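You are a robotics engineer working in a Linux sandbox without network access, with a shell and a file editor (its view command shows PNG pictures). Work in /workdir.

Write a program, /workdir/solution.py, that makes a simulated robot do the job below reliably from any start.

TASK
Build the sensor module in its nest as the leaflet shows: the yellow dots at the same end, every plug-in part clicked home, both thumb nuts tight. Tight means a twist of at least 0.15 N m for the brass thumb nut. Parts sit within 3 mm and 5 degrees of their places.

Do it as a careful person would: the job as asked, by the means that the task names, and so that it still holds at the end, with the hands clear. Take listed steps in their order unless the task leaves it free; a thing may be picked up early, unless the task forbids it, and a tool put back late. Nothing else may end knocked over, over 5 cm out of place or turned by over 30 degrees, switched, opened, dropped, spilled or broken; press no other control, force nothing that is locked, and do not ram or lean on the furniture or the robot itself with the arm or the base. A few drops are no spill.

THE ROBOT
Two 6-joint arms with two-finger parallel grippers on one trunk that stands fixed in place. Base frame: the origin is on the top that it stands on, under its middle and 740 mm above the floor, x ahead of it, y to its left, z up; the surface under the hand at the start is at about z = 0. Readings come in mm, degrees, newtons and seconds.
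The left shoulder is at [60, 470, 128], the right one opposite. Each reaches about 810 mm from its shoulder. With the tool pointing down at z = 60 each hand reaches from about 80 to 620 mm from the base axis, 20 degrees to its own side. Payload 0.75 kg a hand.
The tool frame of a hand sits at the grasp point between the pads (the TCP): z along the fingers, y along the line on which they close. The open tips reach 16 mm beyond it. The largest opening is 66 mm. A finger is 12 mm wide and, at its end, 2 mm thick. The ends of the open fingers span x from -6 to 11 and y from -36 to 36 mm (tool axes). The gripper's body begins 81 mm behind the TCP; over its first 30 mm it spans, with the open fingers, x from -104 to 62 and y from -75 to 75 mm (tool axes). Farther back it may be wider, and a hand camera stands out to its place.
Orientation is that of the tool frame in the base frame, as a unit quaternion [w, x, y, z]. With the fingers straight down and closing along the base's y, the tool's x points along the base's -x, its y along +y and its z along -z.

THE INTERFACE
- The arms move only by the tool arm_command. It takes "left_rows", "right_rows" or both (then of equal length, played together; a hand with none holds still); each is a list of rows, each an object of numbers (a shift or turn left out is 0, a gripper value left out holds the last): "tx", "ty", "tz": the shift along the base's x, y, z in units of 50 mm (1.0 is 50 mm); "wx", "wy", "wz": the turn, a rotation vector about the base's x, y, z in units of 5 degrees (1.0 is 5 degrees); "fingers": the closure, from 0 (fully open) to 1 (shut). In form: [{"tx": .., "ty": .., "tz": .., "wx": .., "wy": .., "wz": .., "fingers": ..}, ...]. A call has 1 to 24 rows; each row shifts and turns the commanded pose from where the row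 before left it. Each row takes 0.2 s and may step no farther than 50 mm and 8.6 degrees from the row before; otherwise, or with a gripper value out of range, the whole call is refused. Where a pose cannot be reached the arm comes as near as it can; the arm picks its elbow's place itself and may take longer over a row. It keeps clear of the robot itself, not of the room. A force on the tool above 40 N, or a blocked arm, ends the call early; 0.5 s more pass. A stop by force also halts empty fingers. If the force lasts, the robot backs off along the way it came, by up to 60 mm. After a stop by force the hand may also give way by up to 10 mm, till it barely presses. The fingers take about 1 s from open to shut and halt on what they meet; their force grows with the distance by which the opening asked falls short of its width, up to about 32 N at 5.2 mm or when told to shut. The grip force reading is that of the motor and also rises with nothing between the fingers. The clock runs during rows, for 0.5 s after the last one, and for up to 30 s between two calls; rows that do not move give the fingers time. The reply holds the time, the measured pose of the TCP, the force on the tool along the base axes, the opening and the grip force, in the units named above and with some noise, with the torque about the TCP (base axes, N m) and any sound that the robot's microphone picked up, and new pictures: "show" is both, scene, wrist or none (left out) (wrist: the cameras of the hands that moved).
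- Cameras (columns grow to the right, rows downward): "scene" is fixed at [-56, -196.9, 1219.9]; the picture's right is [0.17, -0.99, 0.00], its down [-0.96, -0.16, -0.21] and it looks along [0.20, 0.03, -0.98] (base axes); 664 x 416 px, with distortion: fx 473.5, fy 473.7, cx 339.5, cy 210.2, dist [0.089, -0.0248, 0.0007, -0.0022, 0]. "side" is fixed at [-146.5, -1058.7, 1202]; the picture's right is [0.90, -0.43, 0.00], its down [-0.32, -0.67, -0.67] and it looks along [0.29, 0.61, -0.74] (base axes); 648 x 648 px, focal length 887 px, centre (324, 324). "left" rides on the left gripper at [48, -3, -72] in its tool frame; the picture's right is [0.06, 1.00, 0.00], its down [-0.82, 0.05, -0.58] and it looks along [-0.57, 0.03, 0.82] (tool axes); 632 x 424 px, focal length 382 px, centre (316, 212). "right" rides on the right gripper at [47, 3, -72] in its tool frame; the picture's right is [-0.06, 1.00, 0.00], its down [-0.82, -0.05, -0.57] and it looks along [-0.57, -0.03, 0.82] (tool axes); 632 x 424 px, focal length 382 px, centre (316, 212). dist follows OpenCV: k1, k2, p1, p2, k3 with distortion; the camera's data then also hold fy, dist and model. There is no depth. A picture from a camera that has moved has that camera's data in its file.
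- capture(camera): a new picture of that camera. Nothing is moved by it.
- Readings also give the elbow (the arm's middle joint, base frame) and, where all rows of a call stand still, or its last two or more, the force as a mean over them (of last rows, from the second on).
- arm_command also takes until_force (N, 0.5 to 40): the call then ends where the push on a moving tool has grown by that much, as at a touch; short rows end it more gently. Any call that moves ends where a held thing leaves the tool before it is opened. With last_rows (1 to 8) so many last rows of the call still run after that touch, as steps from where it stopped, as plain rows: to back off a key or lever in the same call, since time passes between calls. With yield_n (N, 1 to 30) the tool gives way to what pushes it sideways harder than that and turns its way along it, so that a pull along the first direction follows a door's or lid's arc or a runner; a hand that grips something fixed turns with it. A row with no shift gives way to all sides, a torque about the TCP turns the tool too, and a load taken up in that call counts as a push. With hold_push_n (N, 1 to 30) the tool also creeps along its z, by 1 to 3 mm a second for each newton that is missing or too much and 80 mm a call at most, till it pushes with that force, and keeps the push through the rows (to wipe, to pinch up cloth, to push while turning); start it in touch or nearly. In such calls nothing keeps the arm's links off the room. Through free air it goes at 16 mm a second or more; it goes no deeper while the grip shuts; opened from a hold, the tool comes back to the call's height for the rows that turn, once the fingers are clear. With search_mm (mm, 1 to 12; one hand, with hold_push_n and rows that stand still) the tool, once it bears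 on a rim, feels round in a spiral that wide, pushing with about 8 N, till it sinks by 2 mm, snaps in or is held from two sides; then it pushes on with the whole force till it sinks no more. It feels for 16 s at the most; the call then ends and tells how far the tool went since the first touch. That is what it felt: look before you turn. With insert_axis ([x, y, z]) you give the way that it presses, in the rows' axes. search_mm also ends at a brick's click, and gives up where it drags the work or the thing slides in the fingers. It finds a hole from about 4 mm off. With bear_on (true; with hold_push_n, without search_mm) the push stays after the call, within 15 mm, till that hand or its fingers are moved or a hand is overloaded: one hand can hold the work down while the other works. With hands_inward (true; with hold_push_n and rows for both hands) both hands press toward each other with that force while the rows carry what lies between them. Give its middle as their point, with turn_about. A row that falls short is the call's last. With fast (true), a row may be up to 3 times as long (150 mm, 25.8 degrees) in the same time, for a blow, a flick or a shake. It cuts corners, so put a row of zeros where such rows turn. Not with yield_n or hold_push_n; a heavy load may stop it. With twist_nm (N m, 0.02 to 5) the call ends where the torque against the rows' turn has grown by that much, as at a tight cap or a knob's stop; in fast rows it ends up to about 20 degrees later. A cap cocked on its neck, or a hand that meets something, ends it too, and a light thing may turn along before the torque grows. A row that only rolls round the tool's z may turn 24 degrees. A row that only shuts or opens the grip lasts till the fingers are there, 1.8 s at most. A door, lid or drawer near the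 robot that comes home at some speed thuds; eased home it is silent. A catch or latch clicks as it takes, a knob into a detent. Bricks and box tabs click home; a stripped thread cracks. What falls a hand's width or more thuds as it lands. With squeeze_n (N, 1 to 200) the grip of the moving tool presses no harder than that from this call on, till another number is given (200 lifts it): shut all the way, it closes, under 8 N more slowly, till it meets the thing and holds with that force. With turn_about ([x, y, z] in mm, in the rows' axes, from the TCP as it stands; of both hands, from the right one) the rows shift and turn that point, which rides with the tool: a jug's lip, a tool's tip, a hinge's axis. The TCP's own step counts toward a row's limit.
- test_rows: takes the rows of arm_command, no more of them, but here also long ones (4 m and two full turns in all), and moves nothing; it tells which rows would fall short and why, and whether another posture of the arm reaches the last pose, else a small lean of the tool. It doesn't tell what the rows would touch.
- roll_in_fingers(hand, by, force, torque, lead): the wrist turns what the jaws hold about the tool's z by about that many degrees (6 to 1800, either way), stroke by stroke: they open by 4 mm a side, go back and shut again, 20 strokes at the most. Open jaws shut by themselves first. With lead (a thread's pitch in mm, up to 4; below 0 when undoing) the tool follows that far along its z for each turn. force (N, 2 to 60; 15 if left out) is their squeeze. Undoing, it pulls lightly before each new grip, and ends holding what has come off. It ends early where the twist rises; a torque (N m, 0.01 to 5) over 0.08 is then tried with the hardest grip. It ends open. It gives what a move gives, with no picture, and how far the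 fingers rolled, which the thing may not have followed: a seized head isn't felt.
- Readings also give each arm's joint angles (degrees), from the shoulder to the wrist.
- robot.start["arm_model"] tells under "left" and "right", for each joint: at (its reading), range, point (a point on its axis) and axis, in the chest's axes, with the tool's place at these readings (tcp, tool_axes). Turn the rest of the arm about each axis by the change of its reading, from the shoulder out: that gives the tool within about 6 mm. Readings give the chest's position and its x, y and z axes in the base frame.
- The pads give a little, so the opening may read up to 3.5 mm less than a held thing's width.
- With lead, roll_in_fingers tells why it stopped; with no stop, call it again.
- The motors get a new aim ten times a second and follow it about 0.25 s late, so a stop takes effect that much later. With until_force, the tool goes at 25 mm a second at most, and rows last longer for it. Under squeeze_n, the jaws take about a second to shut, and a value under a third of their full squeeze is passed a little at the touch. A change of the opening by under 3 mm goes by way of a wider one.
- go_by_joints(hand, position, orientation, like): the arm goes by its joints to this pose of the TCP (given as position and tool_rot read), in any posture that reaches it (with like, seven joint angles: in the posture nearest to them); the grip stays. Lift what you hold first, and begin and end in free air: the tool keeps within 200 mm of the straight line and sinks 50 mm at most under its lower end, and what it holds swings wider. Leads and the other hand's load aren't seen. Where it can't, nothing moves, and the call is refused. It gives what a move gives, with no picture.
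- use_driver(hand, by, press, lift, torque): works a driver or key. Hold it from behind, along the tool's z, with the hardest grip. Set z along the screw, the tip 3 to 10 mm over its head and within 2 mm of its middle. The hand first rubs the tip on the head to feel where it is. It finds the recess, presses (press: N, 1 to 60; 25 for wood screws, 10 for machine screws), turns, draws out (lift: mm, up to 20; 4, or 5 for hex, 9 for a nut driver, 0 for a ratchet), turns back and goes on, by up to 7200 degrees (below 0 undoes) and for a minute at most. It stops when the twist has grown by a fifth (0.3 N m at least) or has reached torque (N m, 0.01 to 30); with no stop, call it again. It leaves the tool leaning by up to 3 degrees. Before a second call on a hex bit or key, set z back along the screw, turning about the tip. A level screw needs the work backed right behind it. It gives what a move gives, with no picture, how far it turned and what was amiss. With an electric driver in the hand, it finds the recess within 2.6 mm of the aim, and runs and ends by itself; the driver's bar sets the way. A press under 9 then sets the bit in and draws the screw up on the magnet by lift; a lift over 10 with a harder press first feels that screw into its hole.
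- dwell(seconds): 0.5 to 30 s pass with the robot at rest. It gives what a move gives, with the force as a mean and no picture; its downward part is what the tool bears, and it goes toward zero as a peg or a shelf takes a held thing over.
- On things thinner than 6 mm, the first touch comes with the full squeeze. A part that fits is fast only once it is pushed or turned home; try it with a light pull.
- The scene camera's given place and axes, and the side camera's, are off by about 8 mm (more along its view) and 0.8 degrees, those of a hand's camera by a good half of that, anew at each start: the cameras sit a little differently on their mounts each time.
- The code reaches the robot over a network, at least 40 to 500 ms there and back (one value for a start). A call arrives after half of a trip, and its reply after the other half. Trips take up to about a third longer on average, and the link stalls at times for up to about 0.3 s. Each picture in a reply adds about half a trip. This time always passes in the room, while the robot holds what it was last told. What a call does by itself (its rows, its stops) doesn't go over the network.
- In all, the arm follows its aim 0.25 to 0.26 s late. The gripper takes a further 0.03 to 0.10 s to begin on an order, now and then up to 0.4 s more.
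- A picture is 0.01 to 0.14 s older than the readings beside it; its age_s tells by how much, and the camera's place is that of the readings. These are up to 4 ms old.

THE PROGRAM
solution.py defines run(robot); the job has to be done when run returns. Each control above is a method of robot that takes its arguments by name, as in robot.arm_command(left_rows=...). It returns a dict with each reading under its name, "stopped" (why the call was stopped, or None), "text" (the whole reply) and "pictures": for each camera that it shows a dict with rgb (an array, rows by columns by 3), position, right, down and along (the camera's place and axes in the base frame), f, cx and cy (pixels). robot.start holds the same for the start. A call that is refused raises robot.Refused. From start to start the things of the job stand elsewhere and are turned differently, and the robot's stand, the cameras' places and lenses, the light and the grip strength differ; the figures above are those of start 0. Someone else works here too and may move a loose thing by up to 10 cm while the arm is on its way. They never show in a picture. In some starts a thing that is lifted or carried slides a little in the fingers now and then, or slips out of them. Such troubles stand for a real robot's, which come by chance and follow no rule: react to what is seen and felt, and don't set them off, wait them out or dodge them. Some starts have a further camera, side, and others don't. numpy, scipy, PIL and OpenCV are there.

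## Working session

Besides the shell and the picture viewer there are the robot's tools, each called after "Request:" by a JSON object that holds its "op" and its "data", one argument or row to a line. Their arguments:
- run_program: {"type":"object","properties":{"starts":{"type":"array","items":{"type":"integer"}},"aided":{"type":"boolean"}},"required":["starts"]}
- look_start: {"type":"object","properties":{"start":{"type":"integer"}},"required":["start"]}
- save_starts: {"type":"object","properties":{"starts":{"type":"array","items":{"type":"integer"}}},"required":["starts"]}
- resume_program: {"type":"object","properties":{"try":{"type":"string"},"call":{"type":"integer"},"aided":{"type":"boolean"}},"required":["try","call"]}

Start 0 reads:
clock: 0.0
left_position: [349.3, 231.6, 246.2]
left_tool_rot: [-0.004, 0.001, 1.0, 0.005]
left_contact_force: [0.2, -0.5, 0.3]
left_moment: [0.0, 0.06, 0.02]
left_width: 66.0
left_grip_force: 0.1
left_joint angles: [39.6, 3.5, 0.0, 82.2, -0.1, 94.9, 39.4]
left_elbow: [120.1, 419.9, 423.8]
right_position: [339.9, -96.8, 221.3]
right_tool_rot: [-0.003, 0.0, 1.0, -0.004]
right_contact_force: [0.3, 0.4, 0.6]
right_moment: [-0.06, 0.04, -0.01]
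right_width: 66.0
right_grip_force: 0.1
right_joint angles: [53.1, 22.9, 0.0, 59.5, 0.0, 98.2, 53.0]
right_elbow: [163.0, -333.0, 380.8]
chest position: [-0.1, -0.2, 128.1]
chest axes: [[1.0, -0.0002, 0.0], [0.0002, 1.0, 0.0], [0.0, 0.0, 1.0]]
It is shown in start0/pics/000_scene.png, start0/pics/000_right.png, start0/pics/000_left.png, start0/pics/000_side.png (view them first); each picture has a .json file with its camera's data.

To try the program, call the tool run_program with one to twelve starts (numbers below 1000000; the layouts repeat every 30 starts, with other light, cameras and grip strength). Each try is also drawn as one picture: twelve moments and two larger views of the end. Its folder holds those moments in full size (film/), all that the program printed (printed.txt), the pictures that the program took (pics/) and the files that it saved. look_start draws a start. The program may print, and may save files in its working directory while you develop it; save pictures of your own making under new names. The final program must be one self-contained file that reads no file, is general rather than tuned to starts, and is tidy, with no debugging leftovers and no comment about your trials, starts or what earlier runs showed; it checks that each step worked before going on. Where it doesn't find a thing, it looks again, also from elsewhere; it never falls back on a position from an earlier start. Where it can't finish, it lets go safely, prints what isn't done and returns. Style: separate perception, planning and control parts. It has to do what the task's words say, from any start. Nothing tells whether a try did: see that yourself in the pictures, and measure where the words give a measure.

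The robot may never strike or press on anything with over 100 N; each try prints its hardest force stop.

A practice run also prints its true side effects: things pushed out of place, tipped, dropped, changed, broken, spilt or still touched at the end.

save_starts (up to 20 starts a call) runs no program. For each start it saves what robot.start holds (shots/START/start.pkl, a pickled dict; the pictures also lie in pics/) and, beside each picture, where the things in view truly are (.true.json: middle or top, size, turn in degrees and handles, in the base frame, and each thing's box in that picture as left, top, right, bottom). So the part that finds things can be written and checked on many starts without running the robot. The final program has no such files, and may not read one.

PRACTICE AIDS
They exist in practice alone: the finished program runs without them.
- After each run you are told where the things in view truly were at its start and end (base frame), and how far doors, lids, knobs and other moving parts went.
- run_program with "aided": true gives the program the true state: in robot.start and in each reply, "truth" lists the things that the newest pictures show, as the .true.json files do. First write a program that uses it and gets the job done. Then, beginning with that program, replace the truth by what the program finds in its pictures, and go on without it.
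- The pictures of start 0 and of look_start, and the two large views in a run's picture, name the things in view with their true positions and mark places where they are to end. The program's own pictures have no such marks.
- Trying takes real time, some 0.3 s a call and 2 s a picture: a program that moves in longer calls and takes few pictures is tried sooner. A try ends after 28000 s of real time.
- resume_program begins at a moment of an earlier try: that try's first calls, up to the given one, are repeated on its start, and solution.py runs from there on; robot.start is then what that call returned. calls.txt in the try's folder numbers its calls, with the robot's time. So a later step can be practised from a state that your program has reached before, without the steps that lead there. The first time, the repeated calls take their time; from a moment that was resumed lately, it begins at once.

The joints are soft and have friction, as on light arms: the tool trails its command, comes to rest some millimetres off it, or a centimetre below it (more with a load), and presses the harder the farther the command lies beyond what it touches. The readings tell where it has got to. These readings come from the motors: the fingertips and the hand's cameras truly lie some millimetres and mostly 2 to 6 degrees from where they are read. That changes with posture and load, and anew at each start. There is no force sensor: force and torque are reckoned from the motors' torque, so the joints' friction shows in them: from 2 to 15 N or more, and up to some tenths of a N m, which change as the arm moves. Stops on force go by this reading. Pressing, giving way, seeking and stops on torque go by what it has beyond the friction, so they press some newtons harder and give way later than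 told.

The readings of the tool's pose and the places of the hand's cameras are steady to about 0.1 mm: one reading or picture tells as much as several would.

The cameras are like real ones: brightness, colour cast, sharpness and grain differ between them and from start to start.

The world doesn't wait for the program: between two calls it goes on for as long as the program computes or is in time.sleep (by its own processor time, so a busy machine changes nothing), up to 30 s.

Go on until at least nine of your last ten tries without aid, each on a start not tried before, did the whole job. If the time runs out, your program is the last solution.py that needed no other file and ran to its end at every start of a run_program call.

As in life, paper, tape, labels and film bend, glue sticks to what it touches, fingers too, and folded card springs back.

```bash
cd /workdir; ls -laR . | head -50; cat start0/pics/*.json; nproc; free -g; python3 -c "import cv2, numpy, scipy; print(cv2.__version__, numpy.__version__, scipy.__version__)"
```

```text
.:
total 16
drwxr-xr-x  4 agent agent 4096 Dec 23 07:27 .
drwxr-xr-x 22 root  root  4096 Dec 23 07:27 ..
drwxr-xr-x  2 agent agent 4096 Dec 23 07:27 pics
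drwxr-xr-x  3 agent agent 4096 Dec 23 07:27 start0

./pics:
total 8
drwxr-xr-x 2 agent agent 4096 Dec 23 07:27 .
drwxr-xr-x 4 agent agent 4096 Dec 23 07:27 ..

./start0:
total 12
drwxr-xr-x 3 agent agent 4096 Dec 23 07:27 .
drwxr-xr-x 4 agent agent 4096 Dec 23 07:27 ..
drwxr-xr-x 2 agent agent 4096 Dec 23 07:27 pics

./start0/pics:
total 1564
drwxr-xr-x 2 agent agent   4096 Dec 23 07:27 .
drwxr-xr-x 3 agent agent   4096 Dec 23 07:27 ..
-rw-r--r-- 1 agent agent    195 Jan  1  1970 000_left.json
-rw-r--r-- 1 agent agent 285523 Jan  1  1970 000_left.png
-rw-r--r-- 1 agent agent    197 Jan  1  1970 000_right.json
-rw-r--r-- 1 agent agent 335824 Jan  1  1970 000_right.png
-rw-r--r-- 1 agent agent    273 Jan  1  1970 000_scene.json
-rw-r--r-- 1 agent agent 338274 Jan  1  1970 000_scene.png
-rw-r--r-- 1 agent agent    199 Jan  1  1970 000_side.json
-rw-r--r-- 1 agent agent 611909 Jan  1  1970 000_side.png
{"position": [302.5, 228.3, 318.2], "right": [-0.0577, 0.9983, 0.0096], "down": [0.8214, 0.0421, 0.5689], "along": [0.5675, 0.0407, -0.8224], "f": 382.5, "cx": 316.0, "cy": 212.0, "age_s": 0.102}{"position": [293.4, -94.7, 292.5], "right": [0.0593, 0.9982, -0.0088], "down": [0.8202, -0.0437, 0.5705], "along": [0.5691, -0.0411, -0.8213], "f": 382.5, "cx": 316.0, "cy": 212.0, "age_s": 0.112}{"position": [-56.0, -196.9, 1219.9], "right": [0.1659, -0.9861, 0.0], "down": [-0.9649, -0.1623, -0.2064], "along": [0.2035, 0.0342, -0.9785], "f": 473.5, "cx": 339.5, "cy": 210.2, "fy": 473.7, "dist": [0.089, -0.0248, 0.0007, -0.0022, 0], "model": "radial", "age_s": 0.1}{"position": [-146.5, -1058.7, 1202.0], "right": [0.9035, -0.4286, 0.0], "down": [-0.3176, -0.6694, -0.6716], "along": [0.2879, 0.6068, -0.7409], "f": 887.4, "cx": 324.0, "cy": 324.0, "age_s": 0.103}2
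               total        used        free      shared  buff/cache   available
Mem:               3           0           3           0           0           3
Swap:              0           0           0
4.12.0 2.3.5 1.16.1
```

View /workdir/start0/pics/000_scene.png

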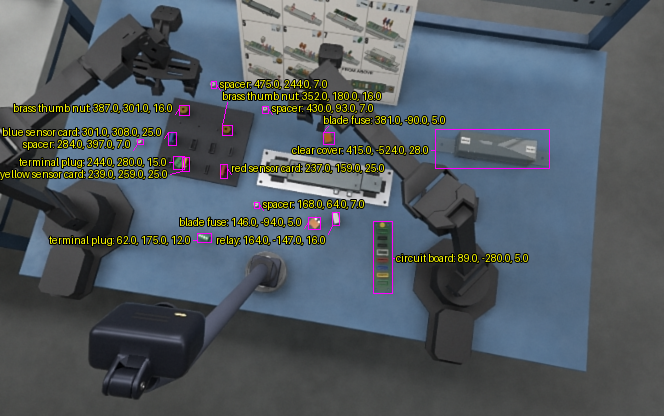

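View /workdir/start0/pics/000_right.png

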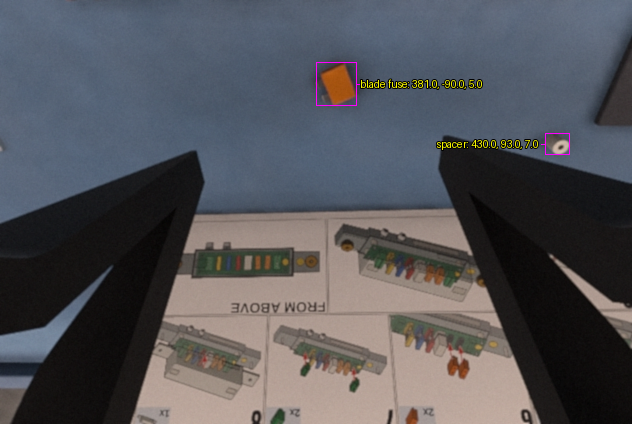

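View /workdir/start0/pics/000_left.png

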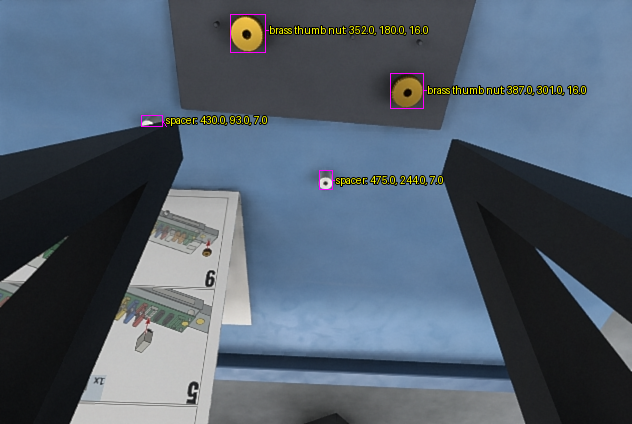

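View /workdir/start0/pics/000_side.png

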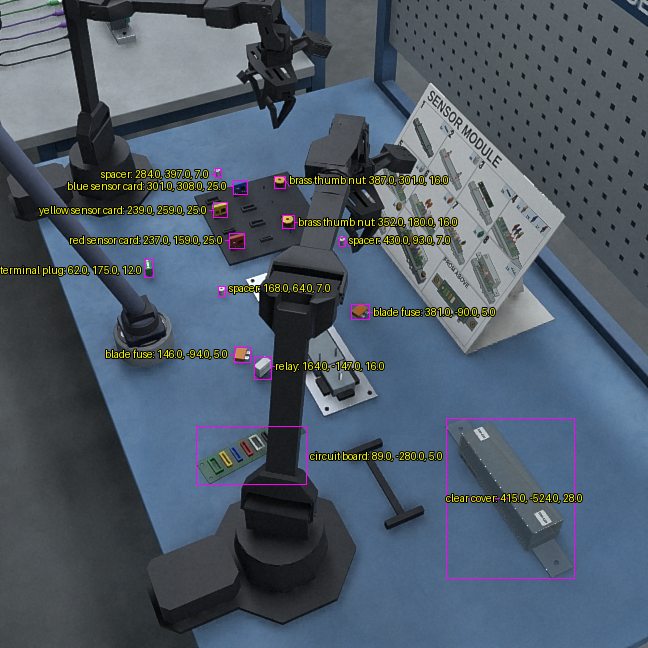

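Request:
{"op": "save_starts", "data": {
  "starts": [0,1,2,3,4,5,6,7,8,9,10,11,12,13,14,15,16,17,18,19]
}}

```text
shots/0: start.pkl, pics/000_scene.true.json, pics/000_right.true.json, pics/000_left.true.json, pics/000_side.true.json
shots/1: start.pkl, pics/000_scene.true.json, pics/000_right.true.json, pics/000_left.true.json, pics/000_side.true.json
shots/2: start.pkl, pics/000_scene.true.json, pics/000_right.true.json, pics/000_left.true.json, pics/000_side.true.json
shots/3: start.pkl, pics/000_scene.true.json, pics/000_right.true.json, pics/000_left.true.json, pics/000_side.true.json
shots/4: start.pkl, pics/000_scene.true.json, pics/000_right.true.json, pics/000_left.true.json, pics/000_side.true.json
shots/5: start.pkl, pics/000_scene.true.json, pics/000_right.true.json, pics/000_left.true.json, pics/000_side.true.json
shots/6: start.pkl, pics/000_scene.true.json, pics/000_right.true.json, pics/000_left.true.json, pics/000_side.true.json
shots/7: start.pkl, pics/000_scene.true.json, pics/000_right.true.json, pics/000_left.true.json, pics/000_side.true.json
shots/8: start.pkl, pics/000_scene.true.json, pics/000_right.true.json, pics/000_left.true.json, pics/000_side.true.json
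shots/9: start.pkl, pics/000_scene.true.json, pics/000_right.true.json, pics/000_left.true.json, pics/000_side.true.json
shots/10: start.pkl, pics/000_scene.true.json, pics/000_right.true.json, pics/000_left.true.json, pics/000_side.true.json
shots/11: start.pkl, pics/000_scene.true.json, pics/000_right.true.json, pics/000_left.true.json, pics/000_side.true.json
shots/12: start.pkl, pics/000_scene.true.json, pics/000_right.true.json, pics/000_left.true.json, pics/000_side.true.json
shots/13: start.pkl, pics/000_scene.true.json, pics/000_right.true.json, pics/000_left.true.json, pics/000_side.true.json
shots/14: start.pkl, pics/000_scene.true.json, pics/000_right.true.json, pics/000_left.true.json, pics/000_side.true.json
shots/15: start.pkl, pics/000_scene.true.json, pics/000_right.true.json, pics/000_left.true.json, pics/000_side.true.json
shots/16: start.pkl, pics/000_scene.true.json, pics/000_right.true.json, pics/000_left.true.json, pics/000_side.true.json
shots/17: start.pkl, pics/000_scene.true.json, pics/000_right.true.json, pics/000_left.true.json, pics/000_side.true.json
shots/18: start.pkl, pics/000_scene.true.json, pics/000_right.true.json, pics/000_left.true.json, pics/000_side.true.json
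shots/19: start.pkl, pics/000_scene.true.json, pics/000_right.true.json, pics/000_left.true.json, pics/000_side.true.json
```

Request:
{"op": "save_starts", "data": {
  "starts": [20,21,22,23,24,25,26,27,28,29]
}}

```text
shots/20: start.pkl, pics/000_scene.true.json, pics/000_right.true.json, pics/000_left.true.json, pics/000_side.true.json
shots/21: start.pkl, pics/000_scene.true.json, pics/000_right.true.json, pics/000_left.true.json, pics/000_side.true.json
shots/22: start.pkl, pics/000_scene.true.json, pics/000_right.true.json, pics/000_left.true.json, pics/000_side.true.json
shots/23: start.pkl, pics/000_scene.true.json, pics/000_right.true.json, pics/000_left.true.json, pics/000_side.true.json
shots/24: start.pkl, pics/000_scene.true.json, pics/000_right.true.json, pics/000_left.true.json, pics/000_side.true.json
shots/25: start.pkl, pics/000_scene.true.json, pics/000_right.true.json, pics/000_left.true.json, pics/000_side.true.json
shots/26: start.pkl, pics/000_scene.true.json, pics/000_right.true.json, pics/000_left.true.json, pics/000_side.true.json
shots/27: start.pkl, pics/000_scene.true.json, pics/000_right.true.json, pics/000_left.true.json, pics/000_side.true.json
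shots/28: start.pkl, pics/000_scene.true.json, pics/000_right.true.json, pics/000_left.true.json, pics/000_side.true.json
shots/29: start.pkl, pics/000_scene.true.json, pics/000_right.true.json, pics/000_left.true.json, pics/000_side.true.json
```

```bash
cd /workdir; ls shots/0 shots/0/pics; cat shots/0/pics/000_scene.true.json; echo; python3 -c "
import pickle,pprint
d=pickle.load(open('shots/0/start.pkl','rb'))
for k,v in d.items():
    if k=='pictures':
        for c,p in v.items(): print(c,{a:(b if a!='rgb' else b.shape) for a,b in p.items()})
    else: print(k,repr(v))
"
```

```text
shots/0:
pics
start.pkl

shots/0/pics:
000_left.json
000_left.png
000_left.true.json
000_right.json
000_right.png
000_right.true.json
000_scene.json
000_scene.png
000_scene.true.json
000_side.json
000_side.png
000_side.true.json
{"time_s": 0.0, "things": [{"name": "circuit board", "centre": [89.0, -280.0, 5.0], "size": [180.0, 46.0, 9.0], "yaw": -172.0, "tilt": 0, "foot_top_z": [0.0, 9.0], "box": [373, 221, 392, 293]}, {"name": "clear cover", "centre": [415.0, -524.0, 28.0], "size": [296.0, 58.0, 55.0], "yaw": -89.0, "tilt": 0, "foot_top_z": [0.0, 55.0], "box": [435, 129, 549, 168]}, {"name": "spacer", "centre": [430.0, 93.0, 7.0], "size": [12.0, 11.0, 14.0], "yaw": 147.0, "tilt": 0, "foot_top_z": [0.0, 14.0], "box": [262, 106, 268, 113]}, {"name": "spacer", "centre": [168.0, 64.0, 7.0], "size": [12.0, 11.0, 14.0], "yaw": -165.0, "tilt": 0, "foot_top_z": [0.0, 14.0], "box": [254, 202, 259, 208]}, {"name": "spacer", "centre": [284.0, 397.0, 7.0], "size": [12.0, 11.0, 14.0], "yaw": 35.0, "tilt": 0, "foot_top_z": [0.0, 14.0], "box": [137, 139, 143, 144]}, {"name": "spacer", "centre": [475.0, 244.0, 7.0], "size": [12.0, 11.0, 14.0], "yaw": -13.0, "tilt": 0, "foot_top_z": [0.0, 14.0], "box":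 [211, 81, 216, 88]}, {"name": "terminal plug", "centre": [244.0, 280.0, 15.0], "size": [13.0, 28.0, 23.0], "yaw": 59.0, "tilt": 90, "foot_top_z": [8.0, 21.0], "box": [173, 156, 184, 169]}, {"name": "blade fuse", "centre": [381.0, -90.0, 5.0], "size": [9.0, 26.0, 25.0], "yaw": 113.0, "tilt": 90, "foot_top_z": [0.0, 9.0], "box": [323, 132, 334, 144]}, {"name": "blade fuse", "centre": [146.0, -94.0, 5.0], "size": [9.0, 26.0, 25.0], "yaw": 145.0, "tilt": 90, "foot_top_z": [0.0, 9.0], "box": [308, 217, 320, 229]}, {"name": "relay", "centre": [164.0, -147.0, 16.0], "size": [14.0, 28.0, 31.0], "yaw": -65.0, "tilt": 0, "foot_top_z": [0.0, 31.0], "box": [332, 212, 339, 225]}, {"name": "red sensor card", "centre": [237.0, 159.0, 25.0], "size": [7.0, 28.0, 31.0], "yaw": -92.0, "tilt": 0, "foot_top_z": [9.0, 40.0], "box": [220, 164, 227, 178]}, {"name": "blue sensor card", "centre": [301.0, 308.0, 25.0], "size": [7.0, 28.0, 31.0], "yaw": -92.0, "tilt": 0, "foot_top_z": [9.0, 40.0], "box": [168, 132, 176, 145]}, {"name": "yellow sensor card", "centre": [239.0, 259.0, 25.0], "size": [7.0, 28.0, 31.0], "yaw": -92.0, "tilt": 0, "foot_top_z": [9.0, 40.0], "box": [182, 157, 189, 171]}, {"name": "terminal plug", "centre": [62.0, 175.0, 12.0], "size": [13.0, 28.0, 23.0], "yaw": -12.0, "tilt": 0, "foot_top_z": [0.0, 23.0], "box": [197, 233, 211, 242]}, {"name": "brass thumb nut", "centre": [387.0, 301.0, 16.0], "size": [24.0, 24.0, 16.0], "yaw": 164.0, "tilt": 0, "foot_top_z": [8.0, 24.0], "box": [179, 105, 189, 115]}, {"name": "brass thumb nut", "centre": [352.0, 180.0, 16.0], "size": [24.0, 24.0, 16.0], "yaw": -28.0, "tilt": 0, "foot_top_z": [8.0, 24.0], "box": [222, 125, 232, 135]}]}
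stopped None
text 'clock: 0.0\nleft_position: [349.3, 231.6, 246.2]\nleft_tool_rot: [-0.004, 0.001, 1.0, 0.005]\nleft_contact_force: [0.2, -0.5, 0.3]\nleft_moment: [0.0, 0.06, 0.02]\nleft_width: 66.0\nleft_grip_force: 0.1\nleft_joint angles: [39.6, 3.5, 0.0, 82.2, -0.1, 94.9, 39.4]\nleft_elbow: [120.1, 419.9, 423.8]\nright_position: [339.9, -96.8, 221.3]\nright_tool_rot: [-0.003, 0.0, 1.0, -0.004]\nright_contact_force: [0.3, 0.4, 0.6]\nright_moment: [-0.06, 0.04, -0.01]\nright_width: 66.0\nright_grip_force: 0.1\nright_joint angles: [53.1, 22.9, 0.0, 59.5, 0.0, 98.2, 53.0]\nright_elbow: [163.0, -333.0, 380.8]\nchest position: [-0.1, -0.2, 128.1]\nchest axes: [[1.0, -0.0002, 0.0], [0.0002, 1.0, 0.0], [0.0, 0.0, 1.0]]'
clock 0.0
left_position [349.3, 231.6, 246.2]
left_tool_rot [-0.004, 0.001, 1.0, 0.005]
left_contact_force [0.2, -0.5, 0.3]
left_moment [0.0, 0.06, 0.02]
left_width 66.0
left_grip_force 0.1
left_joint angles [39.6, 3.5, 0.0, 82.2, -0.1, 94.9, 39.4]
left_elbow [120.1, 419.9, 423.8]
right_position [339.9, -96.8, 221.3]
right_tool_rot [-0.003, 0.0, 1.0, -0.004]
right_contact_force [0.3, 0.4, 0.6]
right_moment [-0.06, 0.04, -0.01]
right_width 66.0
right_grip_force 0.1
right_joint angles [53.1, 22.9, 0.0, 59.5, 0.0, 98.2, 53.0]
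right_elbow [163.0, -333.0, 380.8]
chest position [-0.1, -0.2, 128.1]
chest axes [[1.0, -0.0002, 0.0], [0.0002, 1.0, 0.0], [0.0, 0.0, 1.0]]
scene {'position': array([ -56. , -196.9, 1219.9]), 'right': array([ 0.1659, -0.9861,  0.    ]), 'down': array([-0.9649, -0.1623, -0.2064]), 'along': array([ 0.2035,  0.0342, -0.9785]), 'f': 473.5, 'cx': 339.5, 'cy': 210.2, 'fy': 473.7, 'dist': array([ 0.089 , -0.0248,  0.0007, -0.0022,  0.    ]), 'model': 'radial', 'age_s': 0.1, 'rgb': (416, 664, 3)}
right {'position': array([293.4, -94.7, 292.5]), 'right': array([ 0.0593,  0.9982, -0.0088]), 'down': array([ 0.8202, -0.0437,  0.5705]), 'along': array([ 0.5691, -0.0411, -0.8213]), 'f': 382.5, 'cx': 316.0, 'cy': 212.0, 'age_s': 0.112, 'rgb': (424, 632, 3)}
left {'position': array([302.5, 228.3, 318.2]), 'right': array([-0.0577,  0.9983,  0.0096]), 'down': array([0.8214, 0.0421, 0.5689]), 'along': array([ 0.5675,  0.0407, -0.8224]), 'f': 382.5, 'cx': 316.0, 'cy': 212.0, 'age_s': 0.102, 'rgb': (424, 632, 3)}
side {'position': array([ -146.5, -1058.7,  1202. ]), 'right': array([ 0.9035, -0.4286,  0.    ]), 'down': array([-0.3176, -0.6694, -0.6716]), 'along': array([ 0.2879,  0.6068, -0.7409]), 'f': 887.4, 'cx': 324.0, 'cy': 324.0, 'age_s': 0.103, 'rgb': (648, 648, 3)}
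arm_model {'left': {'at': [39.57, 3.54, 0.0, 82.25, -0.07, 94.93, 39.44], 'range': [[-175.0, 175.0], [-104.0, 70.0], [0.0, 0.0], [2.0, 178.0], [-175.0, 175.0], [-105.0, 126.0], [-175.0, 175.0]], 'point': [[60.0, 470.0, -48.0], [60.0, 470.0, 0.0], [60.0, 470.0, 0.0], [120.1, 420.3, 295.8], [273.9, 293.3, 310.5], [350.7, 229.8, 317.8], [349.8, 230.7, 213.1]], 'axis': [[0.0, 0.0, -1.0], [0.637, 0.7709, 0.0], [0.0, 0.0, 0.0], [0.637, 0.7709, 0.0], [-0.7688, 0.6353, -0.0734], [0.6369, 0.7709, 0.0013], [0.0089, -0.009, 0.9999]], 'slides': [False, False, False, False, False, False, False], 'tcp': [349.0, 231.6, 118.1], 'tool_axes': [[-1.0, 0.0014, 0.0081], [0.0014, 1.0, 0.009], [-0.0081, 0.009, -0.9999]]}, 'right': {'at': [53.11, 22.88, 0.0, 59.53, 0.01, 98.22, 53.01], 'range': [[-175.0, 175.0], [-104.0, 70.0], [0.0, 0.0], [2.0, 178.0], [-175.0, 175.0], [-105.0, 126.0], [-175.0, 175.0]], 'point': [[60.0, -470.0, -48.0], [60.0, -470.0, 0.0], [60.0, -470.0, 0.0], [163.0, -332.8, 253.3], [282.0, -174.3, 279.7], [341.5, -95.0, 292.9], [340.8, -95.9, 188.1]], 'axis': [[0.0, 0.0, 1.0], [-0.7997, 0.6003, 0.0], [0.0, 0.0, 0.0], [-0.7997, 0.6003, 0.0], [0.5951, 0.7927, 0.132], [-0.7998, 0.6003, 0.0002], [-0.0068, -0.0087, -0.9999]], 'slides': [False, False, False, False, False, False, False], 'tcp': [340.2, -96.7, 93.2], 'tool_axes': [[-1.0, -0.001, 0.006], [-0.001, 1.0, -0.0087], [-0.006, -0.0087, -0.9999]]}}
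```

```bash
cd /workdir; python3 -c "
import cv2, numpy as np
ims=[cv2.imread(f'shots/{i}/pics/000_scene.png') for i in range(30)]
print([im.shape for im in ims])
for k in range(0,30,6):
    H=max(i.shape[0] for i in ims[k:k+6]);W=max(i.shape[1] for i in ims[k:k+6])
    c=np.zeros((H*3,W*2,3),np.uint8)
    for j,im in enumerate(ims[k:k+6]):
        c[(j//2)*H:(j//2)*H+im.shape[0],(j%2)*W:(j%2)*W+im.shape[1]]=im
        cv2.putText(c,str(k+j),((j%2)*W+5,(j//2)*H+20),0,0.7,(0,255,255),2)
    cv2.imwrite(f'pics/scenes{k}.png',c)
"
```

```text
[(416, 664, 3), (416, 664, 3), (416, 664, 3), (416, 664, 3), (416, 664, 3), (416, 664, 3), (416, 664, 3), (416, 664, 3), (416, 664, 3), (416, 664, 3), (416, 664, 3), (416, 664, 3), (416, 664, 3), (416, 664, 3), (416, 664, 3), (416, 664, 3), (416, 664, 3), (416, 664, 3), (416, 664, 3), (416, 664, 3), (416, 664, 3), (416, 664, 3), (416, 664, 3), (416, 664, 3), (416, 664, 3), (416, 664, 3), (416, 664, 3), (416, 664, 3), (416, 664, 3), (416, 664, 3)]
```

View /workdir/pics/scenes0.png

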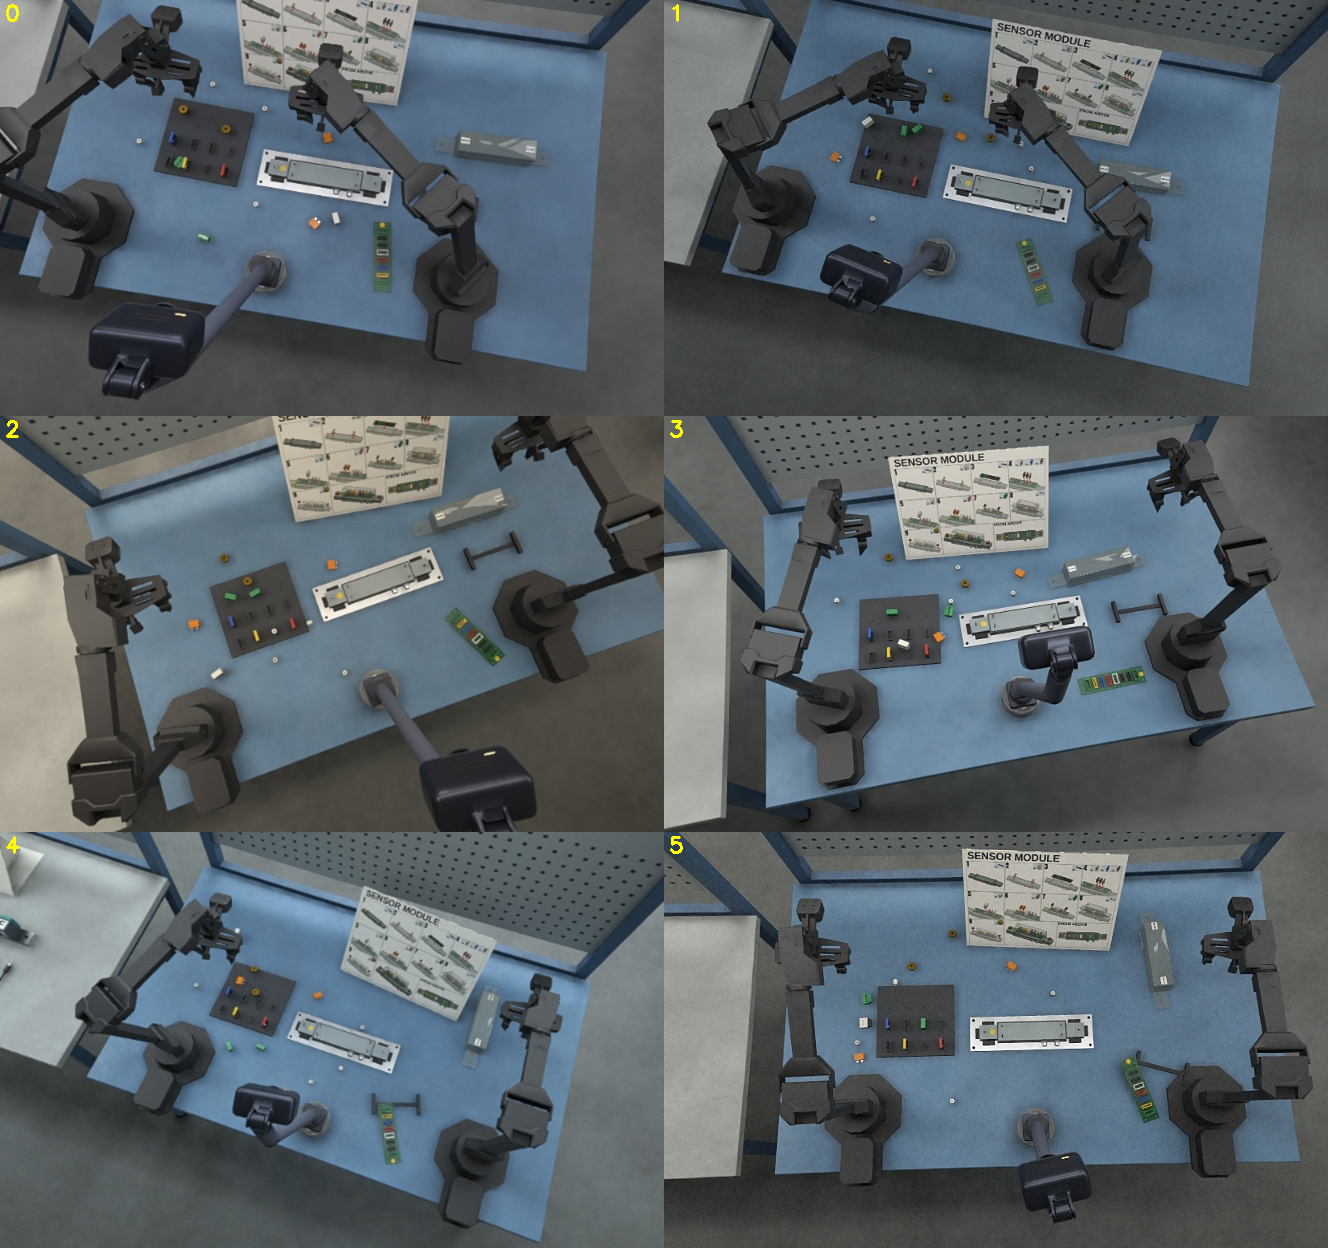

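```bash
cd /workdir; cat > truth.py <<'E'
import json,glob
def truth(i):
    out=[]
    for c in ['scene','side','left','right']:
        try: d=json.load(open(f'/workdir/shots/{i}/pics/000_{c}.true.json'))
        except Exception: continue
        for t in d['things']:
            if not any(o['name']==t['name'] and o['centre']==t['centre'] for o in out): out.append(t)
    return out
if __name__=='__main__':
    for i in range(30):
        T=truth(i)
        print('start',i,len(T))
        s=''
        for t in sorted(T,key=lambda t:t['name']):
            c=t['centre']
            s+=f" {t['name'].split()[0][:4]}{t['name'].split()[-1][:3]}({c[0]:.0f},{c[1]:.0f},{c[2]:.0f} y{t['yaw']:.0f} t{t['tilt']})"
        print(s)
E
python3 truth.py
```

```text
start 0 16
 bladfus(381,-90,5 y113 t90) bladfus(146,-94,5 y145 t90) bluecar(301,308,25 y-92 t0) brasnut(387,301,16 y164 t0) brasnut(352,180,16 y-28 t0) circboa(89,-280,5 y-172 t0) cleacov(415,-524,28 y-89 t0) redcar(237,159,25 y-92 t0) relarel(164,-147,16 y-65 t0) spacspa(430,93,7 y147 t0) spacspa(168,64,7 y-165 t0) spacspa(284,397,7 y35 t0) spacspa(475,244,7 y-13 t0) termplu(244,280,15 y59 t90) termplu(62,175,12 y-12 t0) yellcar(239,259,25 y-92 t0)
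start 1 16
 bladfus(222,344,5 y78 t90) bladfus(359,14,5 y161 t90) bluecar(250,255,25 y-90 t0) brasnut(462,82,8 y147 t0) brasnut(368,-69,8 y111 t0) circboa(22,-265,5 y-149 t0) cleacov(330,-477,28 y-88 t0) redcar(190,105,25 y-90 t0) relarel(335,277,24 y-129 t0) spacspa(533,148,7 y42 t0) spacspa(368,-157,7 y98 t0) spacspa(72,197,7 y-34 t0) spacspa(302,-200,7 y-21 t0) termplu(332,172,20 y94 t0) termplu(346,138,20 y50 t0) yellcar(190,205,25 y-90 t0)
start 2 16
 bladfus(331,408,5 y-10 t90) bladfus(365,-1,5 y73 t90) bluecar(300,305,25 y-90 t0) brasnut(482,275,8 y168 t0) brasnut(394,234,16 y113 t0) circboa(47,-293,5 y24 t0) cleacov(374,-397,28 y-93 t0) redcar(240,155,25 y-90 t0) relarel(181,383,16 y19 t0) spacspa(71,68,7 y140 t0) spacspa(239,208,16 y0 t1) spacspa(231,113,6 y3 t90) spacspa(166,231,7 y40 t0) termplu(367,289,20 y148 t0) termplu(355,224,20 y-169 t0) yellcar(240,255,25 y-90 t0)
start 3 16
 bladfus(210,186,13 y104 t90) bladfus(373,-72,5 y137 t90) bluecar(243,368,25 y-95 t0) brasnut(486,298,8 y171 t0) brasnut(362,91,8 y135 t0) circboa(8,-250,5 y92 t0) cleacov(340,-293,28 y96 t0) redcar(169,224,25 y-95 t0) relarel(197,282,24 y-32 t4) spacspa(313,140,7 y76 t0) spacspa(371,453,7 y19 t0) spacspa(418,104,7 y147 t0) spacspa(307,-38,7 y-153 t0) termplu(301,304,20 y-9 t0) termplu(284,150,7 y102 t90) yellcar(179,323,25 y-95 t0)
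start 4 16
 bladfus(355,390,13 y108 t90) bladfus(394,132,5 y42 t90) bluecar(300,405,25 y-90 t0) brasnut(409,363,16 y61 t0) brasnut(331,326,16 y-68 t0) circboa(44,-223,7 y26 t2) cleacov(473,-395,28 y0 t0) redcar(240,255,25 y-90 t0) relarel(515,471,16 y93 t0) spacspa(334,-41,7 y-155 t0) spacspa(292,520,7 y117 t0) spacspa(182,-21,7 y-134 t0) spacspa(110,50,7 y40 t0) termplu(131,330,12 y131 t0) termplu(161,237,12 y-7 t0) yellcar(240,355,25 y-90 t0)
start 5 16
 bladfus(210,486,5 y5 t90) bladfus(469,52,5 y-33 t90) bluecar(300,405,25 y-90 t0) brasnut(477,342,8 y101 t0) brasnut(575,223,8 y-47 t0) circboa(100,-292,14 y-161 t6) cleacov(480,-366,28 y-175 t0) redcar(240,255,25 y-90 t0) relarel(310,471,7 y65 t90) spacspa(432,390,6 y-93 t90) spacspa(80,226,7 y-130 t0) spacspa(384,-65,7 y-112 t0) spacspa(253,492,7 y59 t0) termplu(382,470,7 y101 t90) termplu(300,305,21 y-90 t0) yellcar(240,355,25 y-90 t0)
start 6 16
 bladfus(470,209,5 y78 t90) bladfus(384,-15,5 y131 t90) bluecar(300,405,25 y-90 t0) brasnut(353,439,16 y157 t0) brasnut(387,317,16 y81 t0) circboa(104,-301,5 y-156 t0) cleacov(411,-203,28 y-108 t0) redcar(240,255,25 y-90 t0) relarel(193,506,16 y83 t0) spacspa(409,191,7 y-46 t0) spacspa(373,76,7 y65 t0) spacspa(458,74,7 y149 t0) spacspa(418,56,7 y69 t0) termplu(93,338,12 y-88 t0) termplu(91,251,12 y-177 t0) yellcar(240,355,25 y-90 t0)
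start 7 16
 bladfus(405,242,5 y-43 t90) bladfus(390,42,5 y5 t90) bluecar(300,505,25 y-90 t0) brasnut(396,475,16 y-90 t0) brasnut(440,420,12 y-84 t90) circboa(107,-205,5 y100 t0) cleacov(348,-303,28 y-91 t0) redcar(240,355,25 y-90 t0) relarel(150,202,16 y-10 t0) spacspa(158,641,7 y-118 t0) spacspa(95,346,7 y-66 t0) spacspa(231,583,7 y-100 t0) spacspa(294,564,7 y-123 t0) termplu(366,439,20 y-88 t0) termplu(165,278,12 y29 t0) yellcar(240,455,25 y-90 t0)
start 8 16
 bladfus(509,359,5 y-106 t90) bladfus(377,101,5 y95 t90) bluecar(300,405,25 y-90 t0) brasnut(270,501,8 y-119 t0) brasnut(472,255,8 y8 t0) circboa(62,-316,5 y-166 t0) cleacov(359,-305,28 y-94 t0) redcar(240,255,25 y-90 t0) relarel(564,229,16 y165 t0) spacspa(264,438,15 y158 t0) spacspa(16,267,7 y52 t0) spacspa(120,88,7 y-14 t0) spacspa(351,161,7 y-129 t0) termplu(229,322,20 y-167 t2) termplu(326,291,20 y-32 t0) yellcar(240,355,25 y-90 t0)
start 9 16
 bladfus(524,368,5 y164 t90) bladfus(139,125,5 y-116 t90) bluecar(290,410,25 y-88 t0) brasnut(502,313,8 y-148 t0) brasnut(415,156,8 y87 t0) circboa(108,-274,5 y-111 t0) cleacov(380,-162,28 y88 t0) redcar(236,258,25 y-88 t0) relarel(396,420,24 y56 t0) spacspa(248,477,7 y-2 t0) spacspa(440,287,7 y-132 t0) spacspa(439,-28,7 y42 t0) spacspa(369,76,7 y153 t0) termplu(292,360,21 y-88 t0) termplu(409,196,12 y63 t0) yellcar(232,358,25 y-88 t0)
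start 10 16
 bladfus(484,357,5 y155 t90) bladfus(369,-179,5 y-112 t90) bluecar(300,305,25 y-90 t0) brasnut(524,216,8 y-144 t0) brasnut(438,63,8 y-44 t0) circboa(72,-217,5 y-86 t0) cleacov(399,-423,28 y103 t0) redcar(240,155,25 y-90 t0) relarel(98,22,16 y117 t0) spacspa(440,113,7 y-26 t0) spacspa(174,-39,7 y167 t0) spacspa(447,-22,7 y-104 t0) spacspa(351,85,7 y-178 t0) termplu(320,240,20 y2 t9) termplu(383,180,20 y35 t0) yellcar(240,255,25 y-90 t0)
start 11 16
 bladfus(92,75,5 y91 t90) bladfus(92,211,5 y-162 t90) bluecar(250,355,25 y-90 t0) brasnut(446,358,8 y116 t0) brasnut(421,206,8 y35 t0) circboa(194,-275,5 y-6 t0) cleacov(379,-332,28 y-107 t0) redcar(190,205,25 y-90 t0) relarel(410,132,16 y-148 t0) spacspa(418,314,7 y-112 t0) spacspa(343,283,15 y-59 t0) spacspa(3,262,7 y36 t0) spacspa(365,7,7 y162 t0) termplu(284,305,20 y-114 t0) termplu(220,142,7 y63 t90) yellcar(190,305,25 y-90 t0)
start 12 16
 bladfus(93,170,5 y137 t90) bladfus(308,322,15 y-106 t99) bluecar(300,405,25 y-90 t0) brasnut(409,342,16 y-107 t0) brasnut(372,298,16 y-173 t0) circboa(79,-285,5 y42 t0) cleacov(378,-404,28 y-85 t0) redcar(240,255,25 y-90 t0) relarel(389,174,16 y24 t0) spacspa(489,319,7 y21 t0) spacspa(263,221,15 y159 t0) spacspa(348,414,15 y140 t0) spacspa(404,489,7 y28 t0) termplu(300,355,21 y-90 t0) termplu(151,350,12 y58 t0) yellcar(240,355,25 y-90 t0)
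start 13 16
 bladfus(549,480,5 y143 t90) bladfus(384,114,5 y-40 t90) bluecar(298,495,25 y-91 t0) brasnut(440,586,8 y-36 t0) brasnut(535,420,8 y-94 t0) circboa(95,-150,5 y11 t0) cleacov(465,-288,28 y-68 t0) redcar(235,346,25 y-91 t0) relarel(371,396,24 y-125 t0) spacspa(347,602,7 y74 t0) spacspa(577,403,7 y95 t0) spacspa(374,195,7 y-116 t0) spacspa(178,551,7 y-77 t0) termplu(261,597,12 y-152 t0) termplu(363,440,20 y59 t3) yellcar(237,446,25 y-91 t0)
start 14 16
 bladfus(351,282,5 y-19 t90) bladfus(382,516,13 y-30 t90) bluecar(300,505,25 y-90 t0) brasnut(590,442,8 y98 t0) brasnut(439,361,12 y89 t90) circboa(138,-229,17 y-53 t19) cleacov(451,-228,28 y85 t0) redcar(240,355,25 y-90 t0) relarel(343,576,7 y65 t90) spacspa(513,581,7 y121 t0) spacspa(112,303,7 y135 t0) spacspa(409,405,15 y18 t0) spacspa(452,424,7 y106 t0) termplu(394,439,20 y-54 t0) termplu(294,386,20 y-117 t0) yellcar(240,455,25 y-90 t0)
start 15 16
 bladfus(396,216,13 y135 t90) bladfus(419,285,13 y121 t90) bluecar(322,313,25 y-91 t0) brasnut(421,323,16 y-112 t0) brasnut(361,72,8 y-50 t0) circboa(207,-520,17 y-121 t6) cleacov(458,-472,28 y-54 t0) redcar(260,164,25 y-91 t0) relarel(382,137,24 y60 t0) spacspa(183,250,7 y11 t0) spacspa(105,-25,7 y133 t0) spacspa(153,183,7 y41 t0) spacspa(83,310,7 y60 t0) termplu(349,239,15 y138 t90) termplu(311,104,12 y-131 t0) yellcar(261,264,25 y-91 t0)
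start 16 16
 bladfus(359,354,10 y-173 t94) bladfus(104,62,5 y44 t90) bluecar(221,414,25 y-83 t0) brasnut(505,271,8 y113 t0) brasnut(422,243,8 y96 t0) circboa(67,-265,12 y173 t18) cleacov(449,-338,28 y176 t0) redcar(180,258,25 y-83 t0) relarel(364,49,16 y-69 t0) spacspa(106,149,7 y70 t0) spacspa(514,318,7 y-44 t0) spacspa(178,152,7 y-95 t0) spacspa(395,157,7 y84 t0) termplu(295,401,20 y117 t0) termplu(311,349,20 y-49 t0) yellcar(168,358,25 y-83 t0)
start 17 16
 bladfus(354,-74,5 y107 t90) bladfus(179,222,7 y2 t102) bluecar(281,288,25 y-92 t0) brasnut(463,257,8 y118 t0) brasnut(353,126,16 y90 t0) circboa(78,-281,15 y-24 t21) cleacov(390,-314,28 y-90 t0) redcar(215,141,25 y-92 t0) relarel(446,67,16 y-62 t0) spacspa(392,-61,7 y89 t0) spacspa(367,271,15 y-70 t0) spacspa(142,-167,7 y119 t0) spacspa(223,172,15 y-22 t0) termplu(347,416,12 y17 t0) termplu(277,188,21 y-92 t0) yellcar(219,240,25 y-92 t0)
start 18 16
 bladfus(415,143,13 y-157 t90) bladfus(108,-27,5 y42 t90) bluecar(301,295,25 y-90 t0) brasnut(560,206,8 y-180 t0) brasnut(467,183,8 y-115 t0) circboa(236,-441,15 y-113 t8) cleacov(459,-518,28 y74 t0) redcar(241,145,25 y-90 t0) relarel(507,312,16 y-41 t0) spacspa(178,219,7 y62 t0) spacspa(403,294,15 y168 t0) spacspa(427,45,7 y76 t0) spacspa(413,-104,7 y-67 t0) termplu(325,229,20 y36 t2) termplu(377,76,14 y-11 t90) yellcar(241,245,25 y-90 t0)
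start 19 16
 bladfus(337,496,5 y173 t90) bladfus(465,496,5 y-130 t90) bluecar(300,405,25 y-90 t0) brasnut(348,448,11 y163 t53) brasnut(506,302,8 y122 t0) circboa(195,-278,10 y44 t0) cleacov(424,-334,28 y-97 t0) redcar(240,255,25 y-90 t0) relarel(226,477,16 y138 t0) spacspa(395,101,7 y18 t0) spacspa(183,83,7 y-51 t0) spacspa(391,150,7 y-68 t0) spacspa(89,291,7 y-46 t0) termplu(300,355,21 y-90 t0) termplu(324,265,20 y-114 t0) yellcar(240,355,25 y-90 t0)
start 20 16
 bladfus(269,331,13 y-78 t90) bladfus(144,367,5 y-172 t90) bluecar(186,306,25 y-94 t0) brasnut(496,184,8 y-19 t0) brasnut(324,63,8 y0 t0) circboa(320,-208,8 y-65 t3) cleacov(431,-488,28 y59 t0) redcar(116,160,25 y-94 t0) relarel(343,109,16 y-13 t0) spacspa(137,128,15 y-91 t0) spacspa(64,90,7 y-136 t0) spacspa(385,-11,7 y-13 t0) spacspa(338,12,7 y38 t0) termplu(221,295,20 y-19 t0) termplu(221,173,20 y-54 t0) yellcar(123,260,25 y-94 t0)
start 21 16
 bladfus(322,451,7 y-79 t101) bladfus(517,308,5 y-109 t90) bluecar(300,405,25 y-90 t0) brasnut(403,415,16 y105 t0) brasnut(388,238,16 y-153 t0) circboa(173,-326,7 y170 t2) cleacov(400,-236,28 y-76 t0) redcar(240,255,25 y-90 t0) relarel(343,298,24 y78 t0) spacspa(103,316,7 y-108 t0) spacspa(350,488,7 y86 t0) spacspa(103,39,7 y95 t0) spacspa(274,240,15 y-175 t0) termplu(190,351,12 y-93 t0) termplu(190,219,12 y-116 t0) yellcar(240,355,25 y-90 t0)
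start 22 16
 bladfus(382,100,5 y-90 t90) bladfus(101,318,5 y-149 t90) bluecar(276,343,25 y-90 t0) brasnut(333,215,16 y-131 t0) brasnut(489,156,8 y-22 t0) circboa(303,-369,12 y-87 t19) cleacov(386,-552,28 y94 t0) redcar(215,193,25 y-90 t0) relarel(501,222,16 y108 t0) spacspa(262,127,7 y153 t0) spacspa(52,216,7 y69 t0) spacspa(287,173,15 y-93 t0) spacspa(365,361,15 y-158 t0) termplu(257,269,20 y-37 t0) termplu(319,123,14 y-168 t90) yellcar(215,293,25 y-90 t0)
start 23 16
 bladfus(360,136,5 y-13 t90) bladfus(392,412,13 y0 t90) bluecar(300,405,25 y-90 t0) brasnut(265,489,8 y88 t0) brasnut(572,334,8 y-159 t0) circboa(141,-271,5 y138 t0) cleacov(497,-274,28 y172 t0) redcar(240,255,25 y-90 t0) relarel(124,229,16 y27 t0) spacspa(51,150,7 y-140 t0) spacspa(161,350,7 y148 t0) spacspa(400,-24,7 y-42 t0) spacspa(376,28,7 y-45 t0) termplu(314,471,14 y1 t90) termplu(291,285,20 y171 t2) yellcar(240,355,25 y-90 t0)
start 24 16
 bladfus(493,208,5 y20 t90) bladfus(357,-137,5 y-72 t90) bluecar(218,300,25 y-80 t0) brasnut(280,275,16 y-110 t0) brasnut(318,-1,8 y-168 t0) circboa(96,-189,5 y-107 t0) cleacov(447,-504,28 y-45 t0) redcar(186,141,25 y-80 t0) relarel(396,209,7 y167 t90) spacspa(188,113,15 y107 t0) spacspa(149,61,7 y-146 t0) spacspa(400,-97,7 y121 t0) spacspa(74,-41,7 y-5 t0) termplu(178,207,20 y107 t0) termplu(236,201,21 y-80 t0) yellcar(168,240,25 y-80 t0)
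start 25 16
 bladfus(135,65,5 y-5 t90) bladfus(399,-124,5 y58 t90) bluecar(301,402,25 y-88 t0) brasnut(513,208,8 y-105 t0) brasnut(456,162,8 y-115 t0) circboa(148,-274,5 y-68 t0) cleacov(502,-398,28 y157 t0) redcar(248,250,25 y-88 t0) relarel(314,485,14 y-179 t90) spacspa(480,446,7 y-148 t0) spacspa(358,-28,7 y-24 t0) spacspa(411,417,15 y-82 t0) spacspa(283,375,15 y163 t0) termplu(339,347,15 y-8 t90) termplu(257,191,7 y-107 t90) yellcar(244,350,25 y-88 t0)
start 26 16
 bladfus(46,98,5 y78 t90) bladfus(550,268,5 y-29 t90) bluecar(300,405,25 y-90 t0) brasnut(563,389,8 y-58 t0) brasnut(477,305,8 y47 t0) circboa(110,-247,5 y-73 t0) cleacov(515,-345,28 y136 t0) redcar(240,255,25 y-90 t0) relarel(423,64,16 y-26 t0) spacspa(92,318,7 y56 t0) spacspa(274,502,7 y-22 t0) spacspa(486,470,7 y52 t0) spacspa(414,316,15 y-97 t0) termplu(321,332,20 y16 t0) termplu(372,189,7 y-129 t90) yellcar(240,355,25 y-90 t0)
start 27 16
 bladfus(102,14,5 y14 t90) bladfus(407,63,5 y158 t90) bluecar(345,374,25 y-90 t0) brasnut(419,372,16 y162 t0) brasnut(452,222,16 y48 t0) circboa(109,-228,5 y-124 t0) cleacov(392,-195,28 y-72 t0) redcar(285,224,25 y-90 t0) relarel(154,346,16 y129 t0) spacspa(134,269,7 y-134 t0) spacspa(226,290,7 y-151 t0) spacspa(346,11,7 y124 t0) spacspa(182,-42,7 y-124 t0) termplu(372,407,20 y-51 t0) termplu(345,274,21 y-90 t0) yellcar(285,324,25 y-90 t0)
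start 28 16
 bladfus(139,176,5 y77 t90) bladfus(361,-135,5 y109 t90) bluecar(300,305,25 y-90 t0) brasnut(409,239,16 y-36 t0) brasnut(396,185,16 y-90 t0) circboa(279,-353,17 y-2 t34) cleacov(451,-507,28 y86 t0) redcar(240,155,25 y-90 t0) relarel(440,6,16 y112 t0) spacspa(410,74,7 y175 t0) spacspa(409,280,15 y-13 t0) spacspa(178,2,7 y170 t0) spacspa(432,-73,7 y-49 t0) termplu(244,381,12 y123 t0) termplu(82,129,12 y-30 t0) yellcar(240,255,25 y-90 t0)
start 29 16
 bladfus(367,397,5 y163 t90) bladfus(176,-53,5 y-106 t90) bluecar(300,305,25 y-90 t0) brasnut(373,286,16 y149 t0) brasnut(387,240,16 y-51 t0) circboa(400,-239,5 y78 t0) cleacov(456,-502,28 y-28 t0) redcar(240,155,25 y-90 t0) relarel(154,235,16 y-138 t0) spacspa(383,33,7 y-155 t0) spacspa(358,-18,7 y-112 t0) spacspa(552,228,7 y-151 t0) spacspa(284,363,7 y150 t0) termplu(321,272,20 y156 t3) termplu(55,71,12 y-132 t0) yellcar(240,255,25 y-90 t0)
```

Request:
{"op": "look_start", "data": {
  "start": 5
}}

```text
clock: 0.0
left_position: [354.1, 478.4, 335.1]
left_tool_rot: [-0.003, -0.001, 1.0, 0.001]
left_contact_force: [0.0, 0.2, 0.2]
left_moment: [0.0, -0.01, -0.04]
left_width: 66.0
left_grip_force: 0.1
left_joint angles: [-1.6, -8.7, 0.0, 79.0, -0.1, 110.2, -1.6]
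left_elbow: [72.8, 469.9, 433.9]
right_position: [395.9, -470.3, 205.0]
right_tool_rot: [-0.004, -0.002, 1.0, -0.001]
right_contact_force: [-0.2, 0.0, 0.2]
right_moment: [0.02, -0.04, 0.01]
right_width: 66.0
right_grip_force: 0.1
right_joint angles: [0.0, -3.9, 0.0, 99.0, -0.1, 85.4, -0.2]
right_elbow: [98.9, -469.9, 431.0]
chest position: [0.1, -0.1, 127.9]
chest axes: [[1.0, 0.0, 0.0], [0.0, 1.0, 0.0], [0.0, 0.0, 1.0]]
pictures: runs/003_start5/pics/000_scene.png, runs/003_start5/pics/000_right.png, runs/003_start5/pics/000_left.png, runs/003_start5/pics/000_side.png
```

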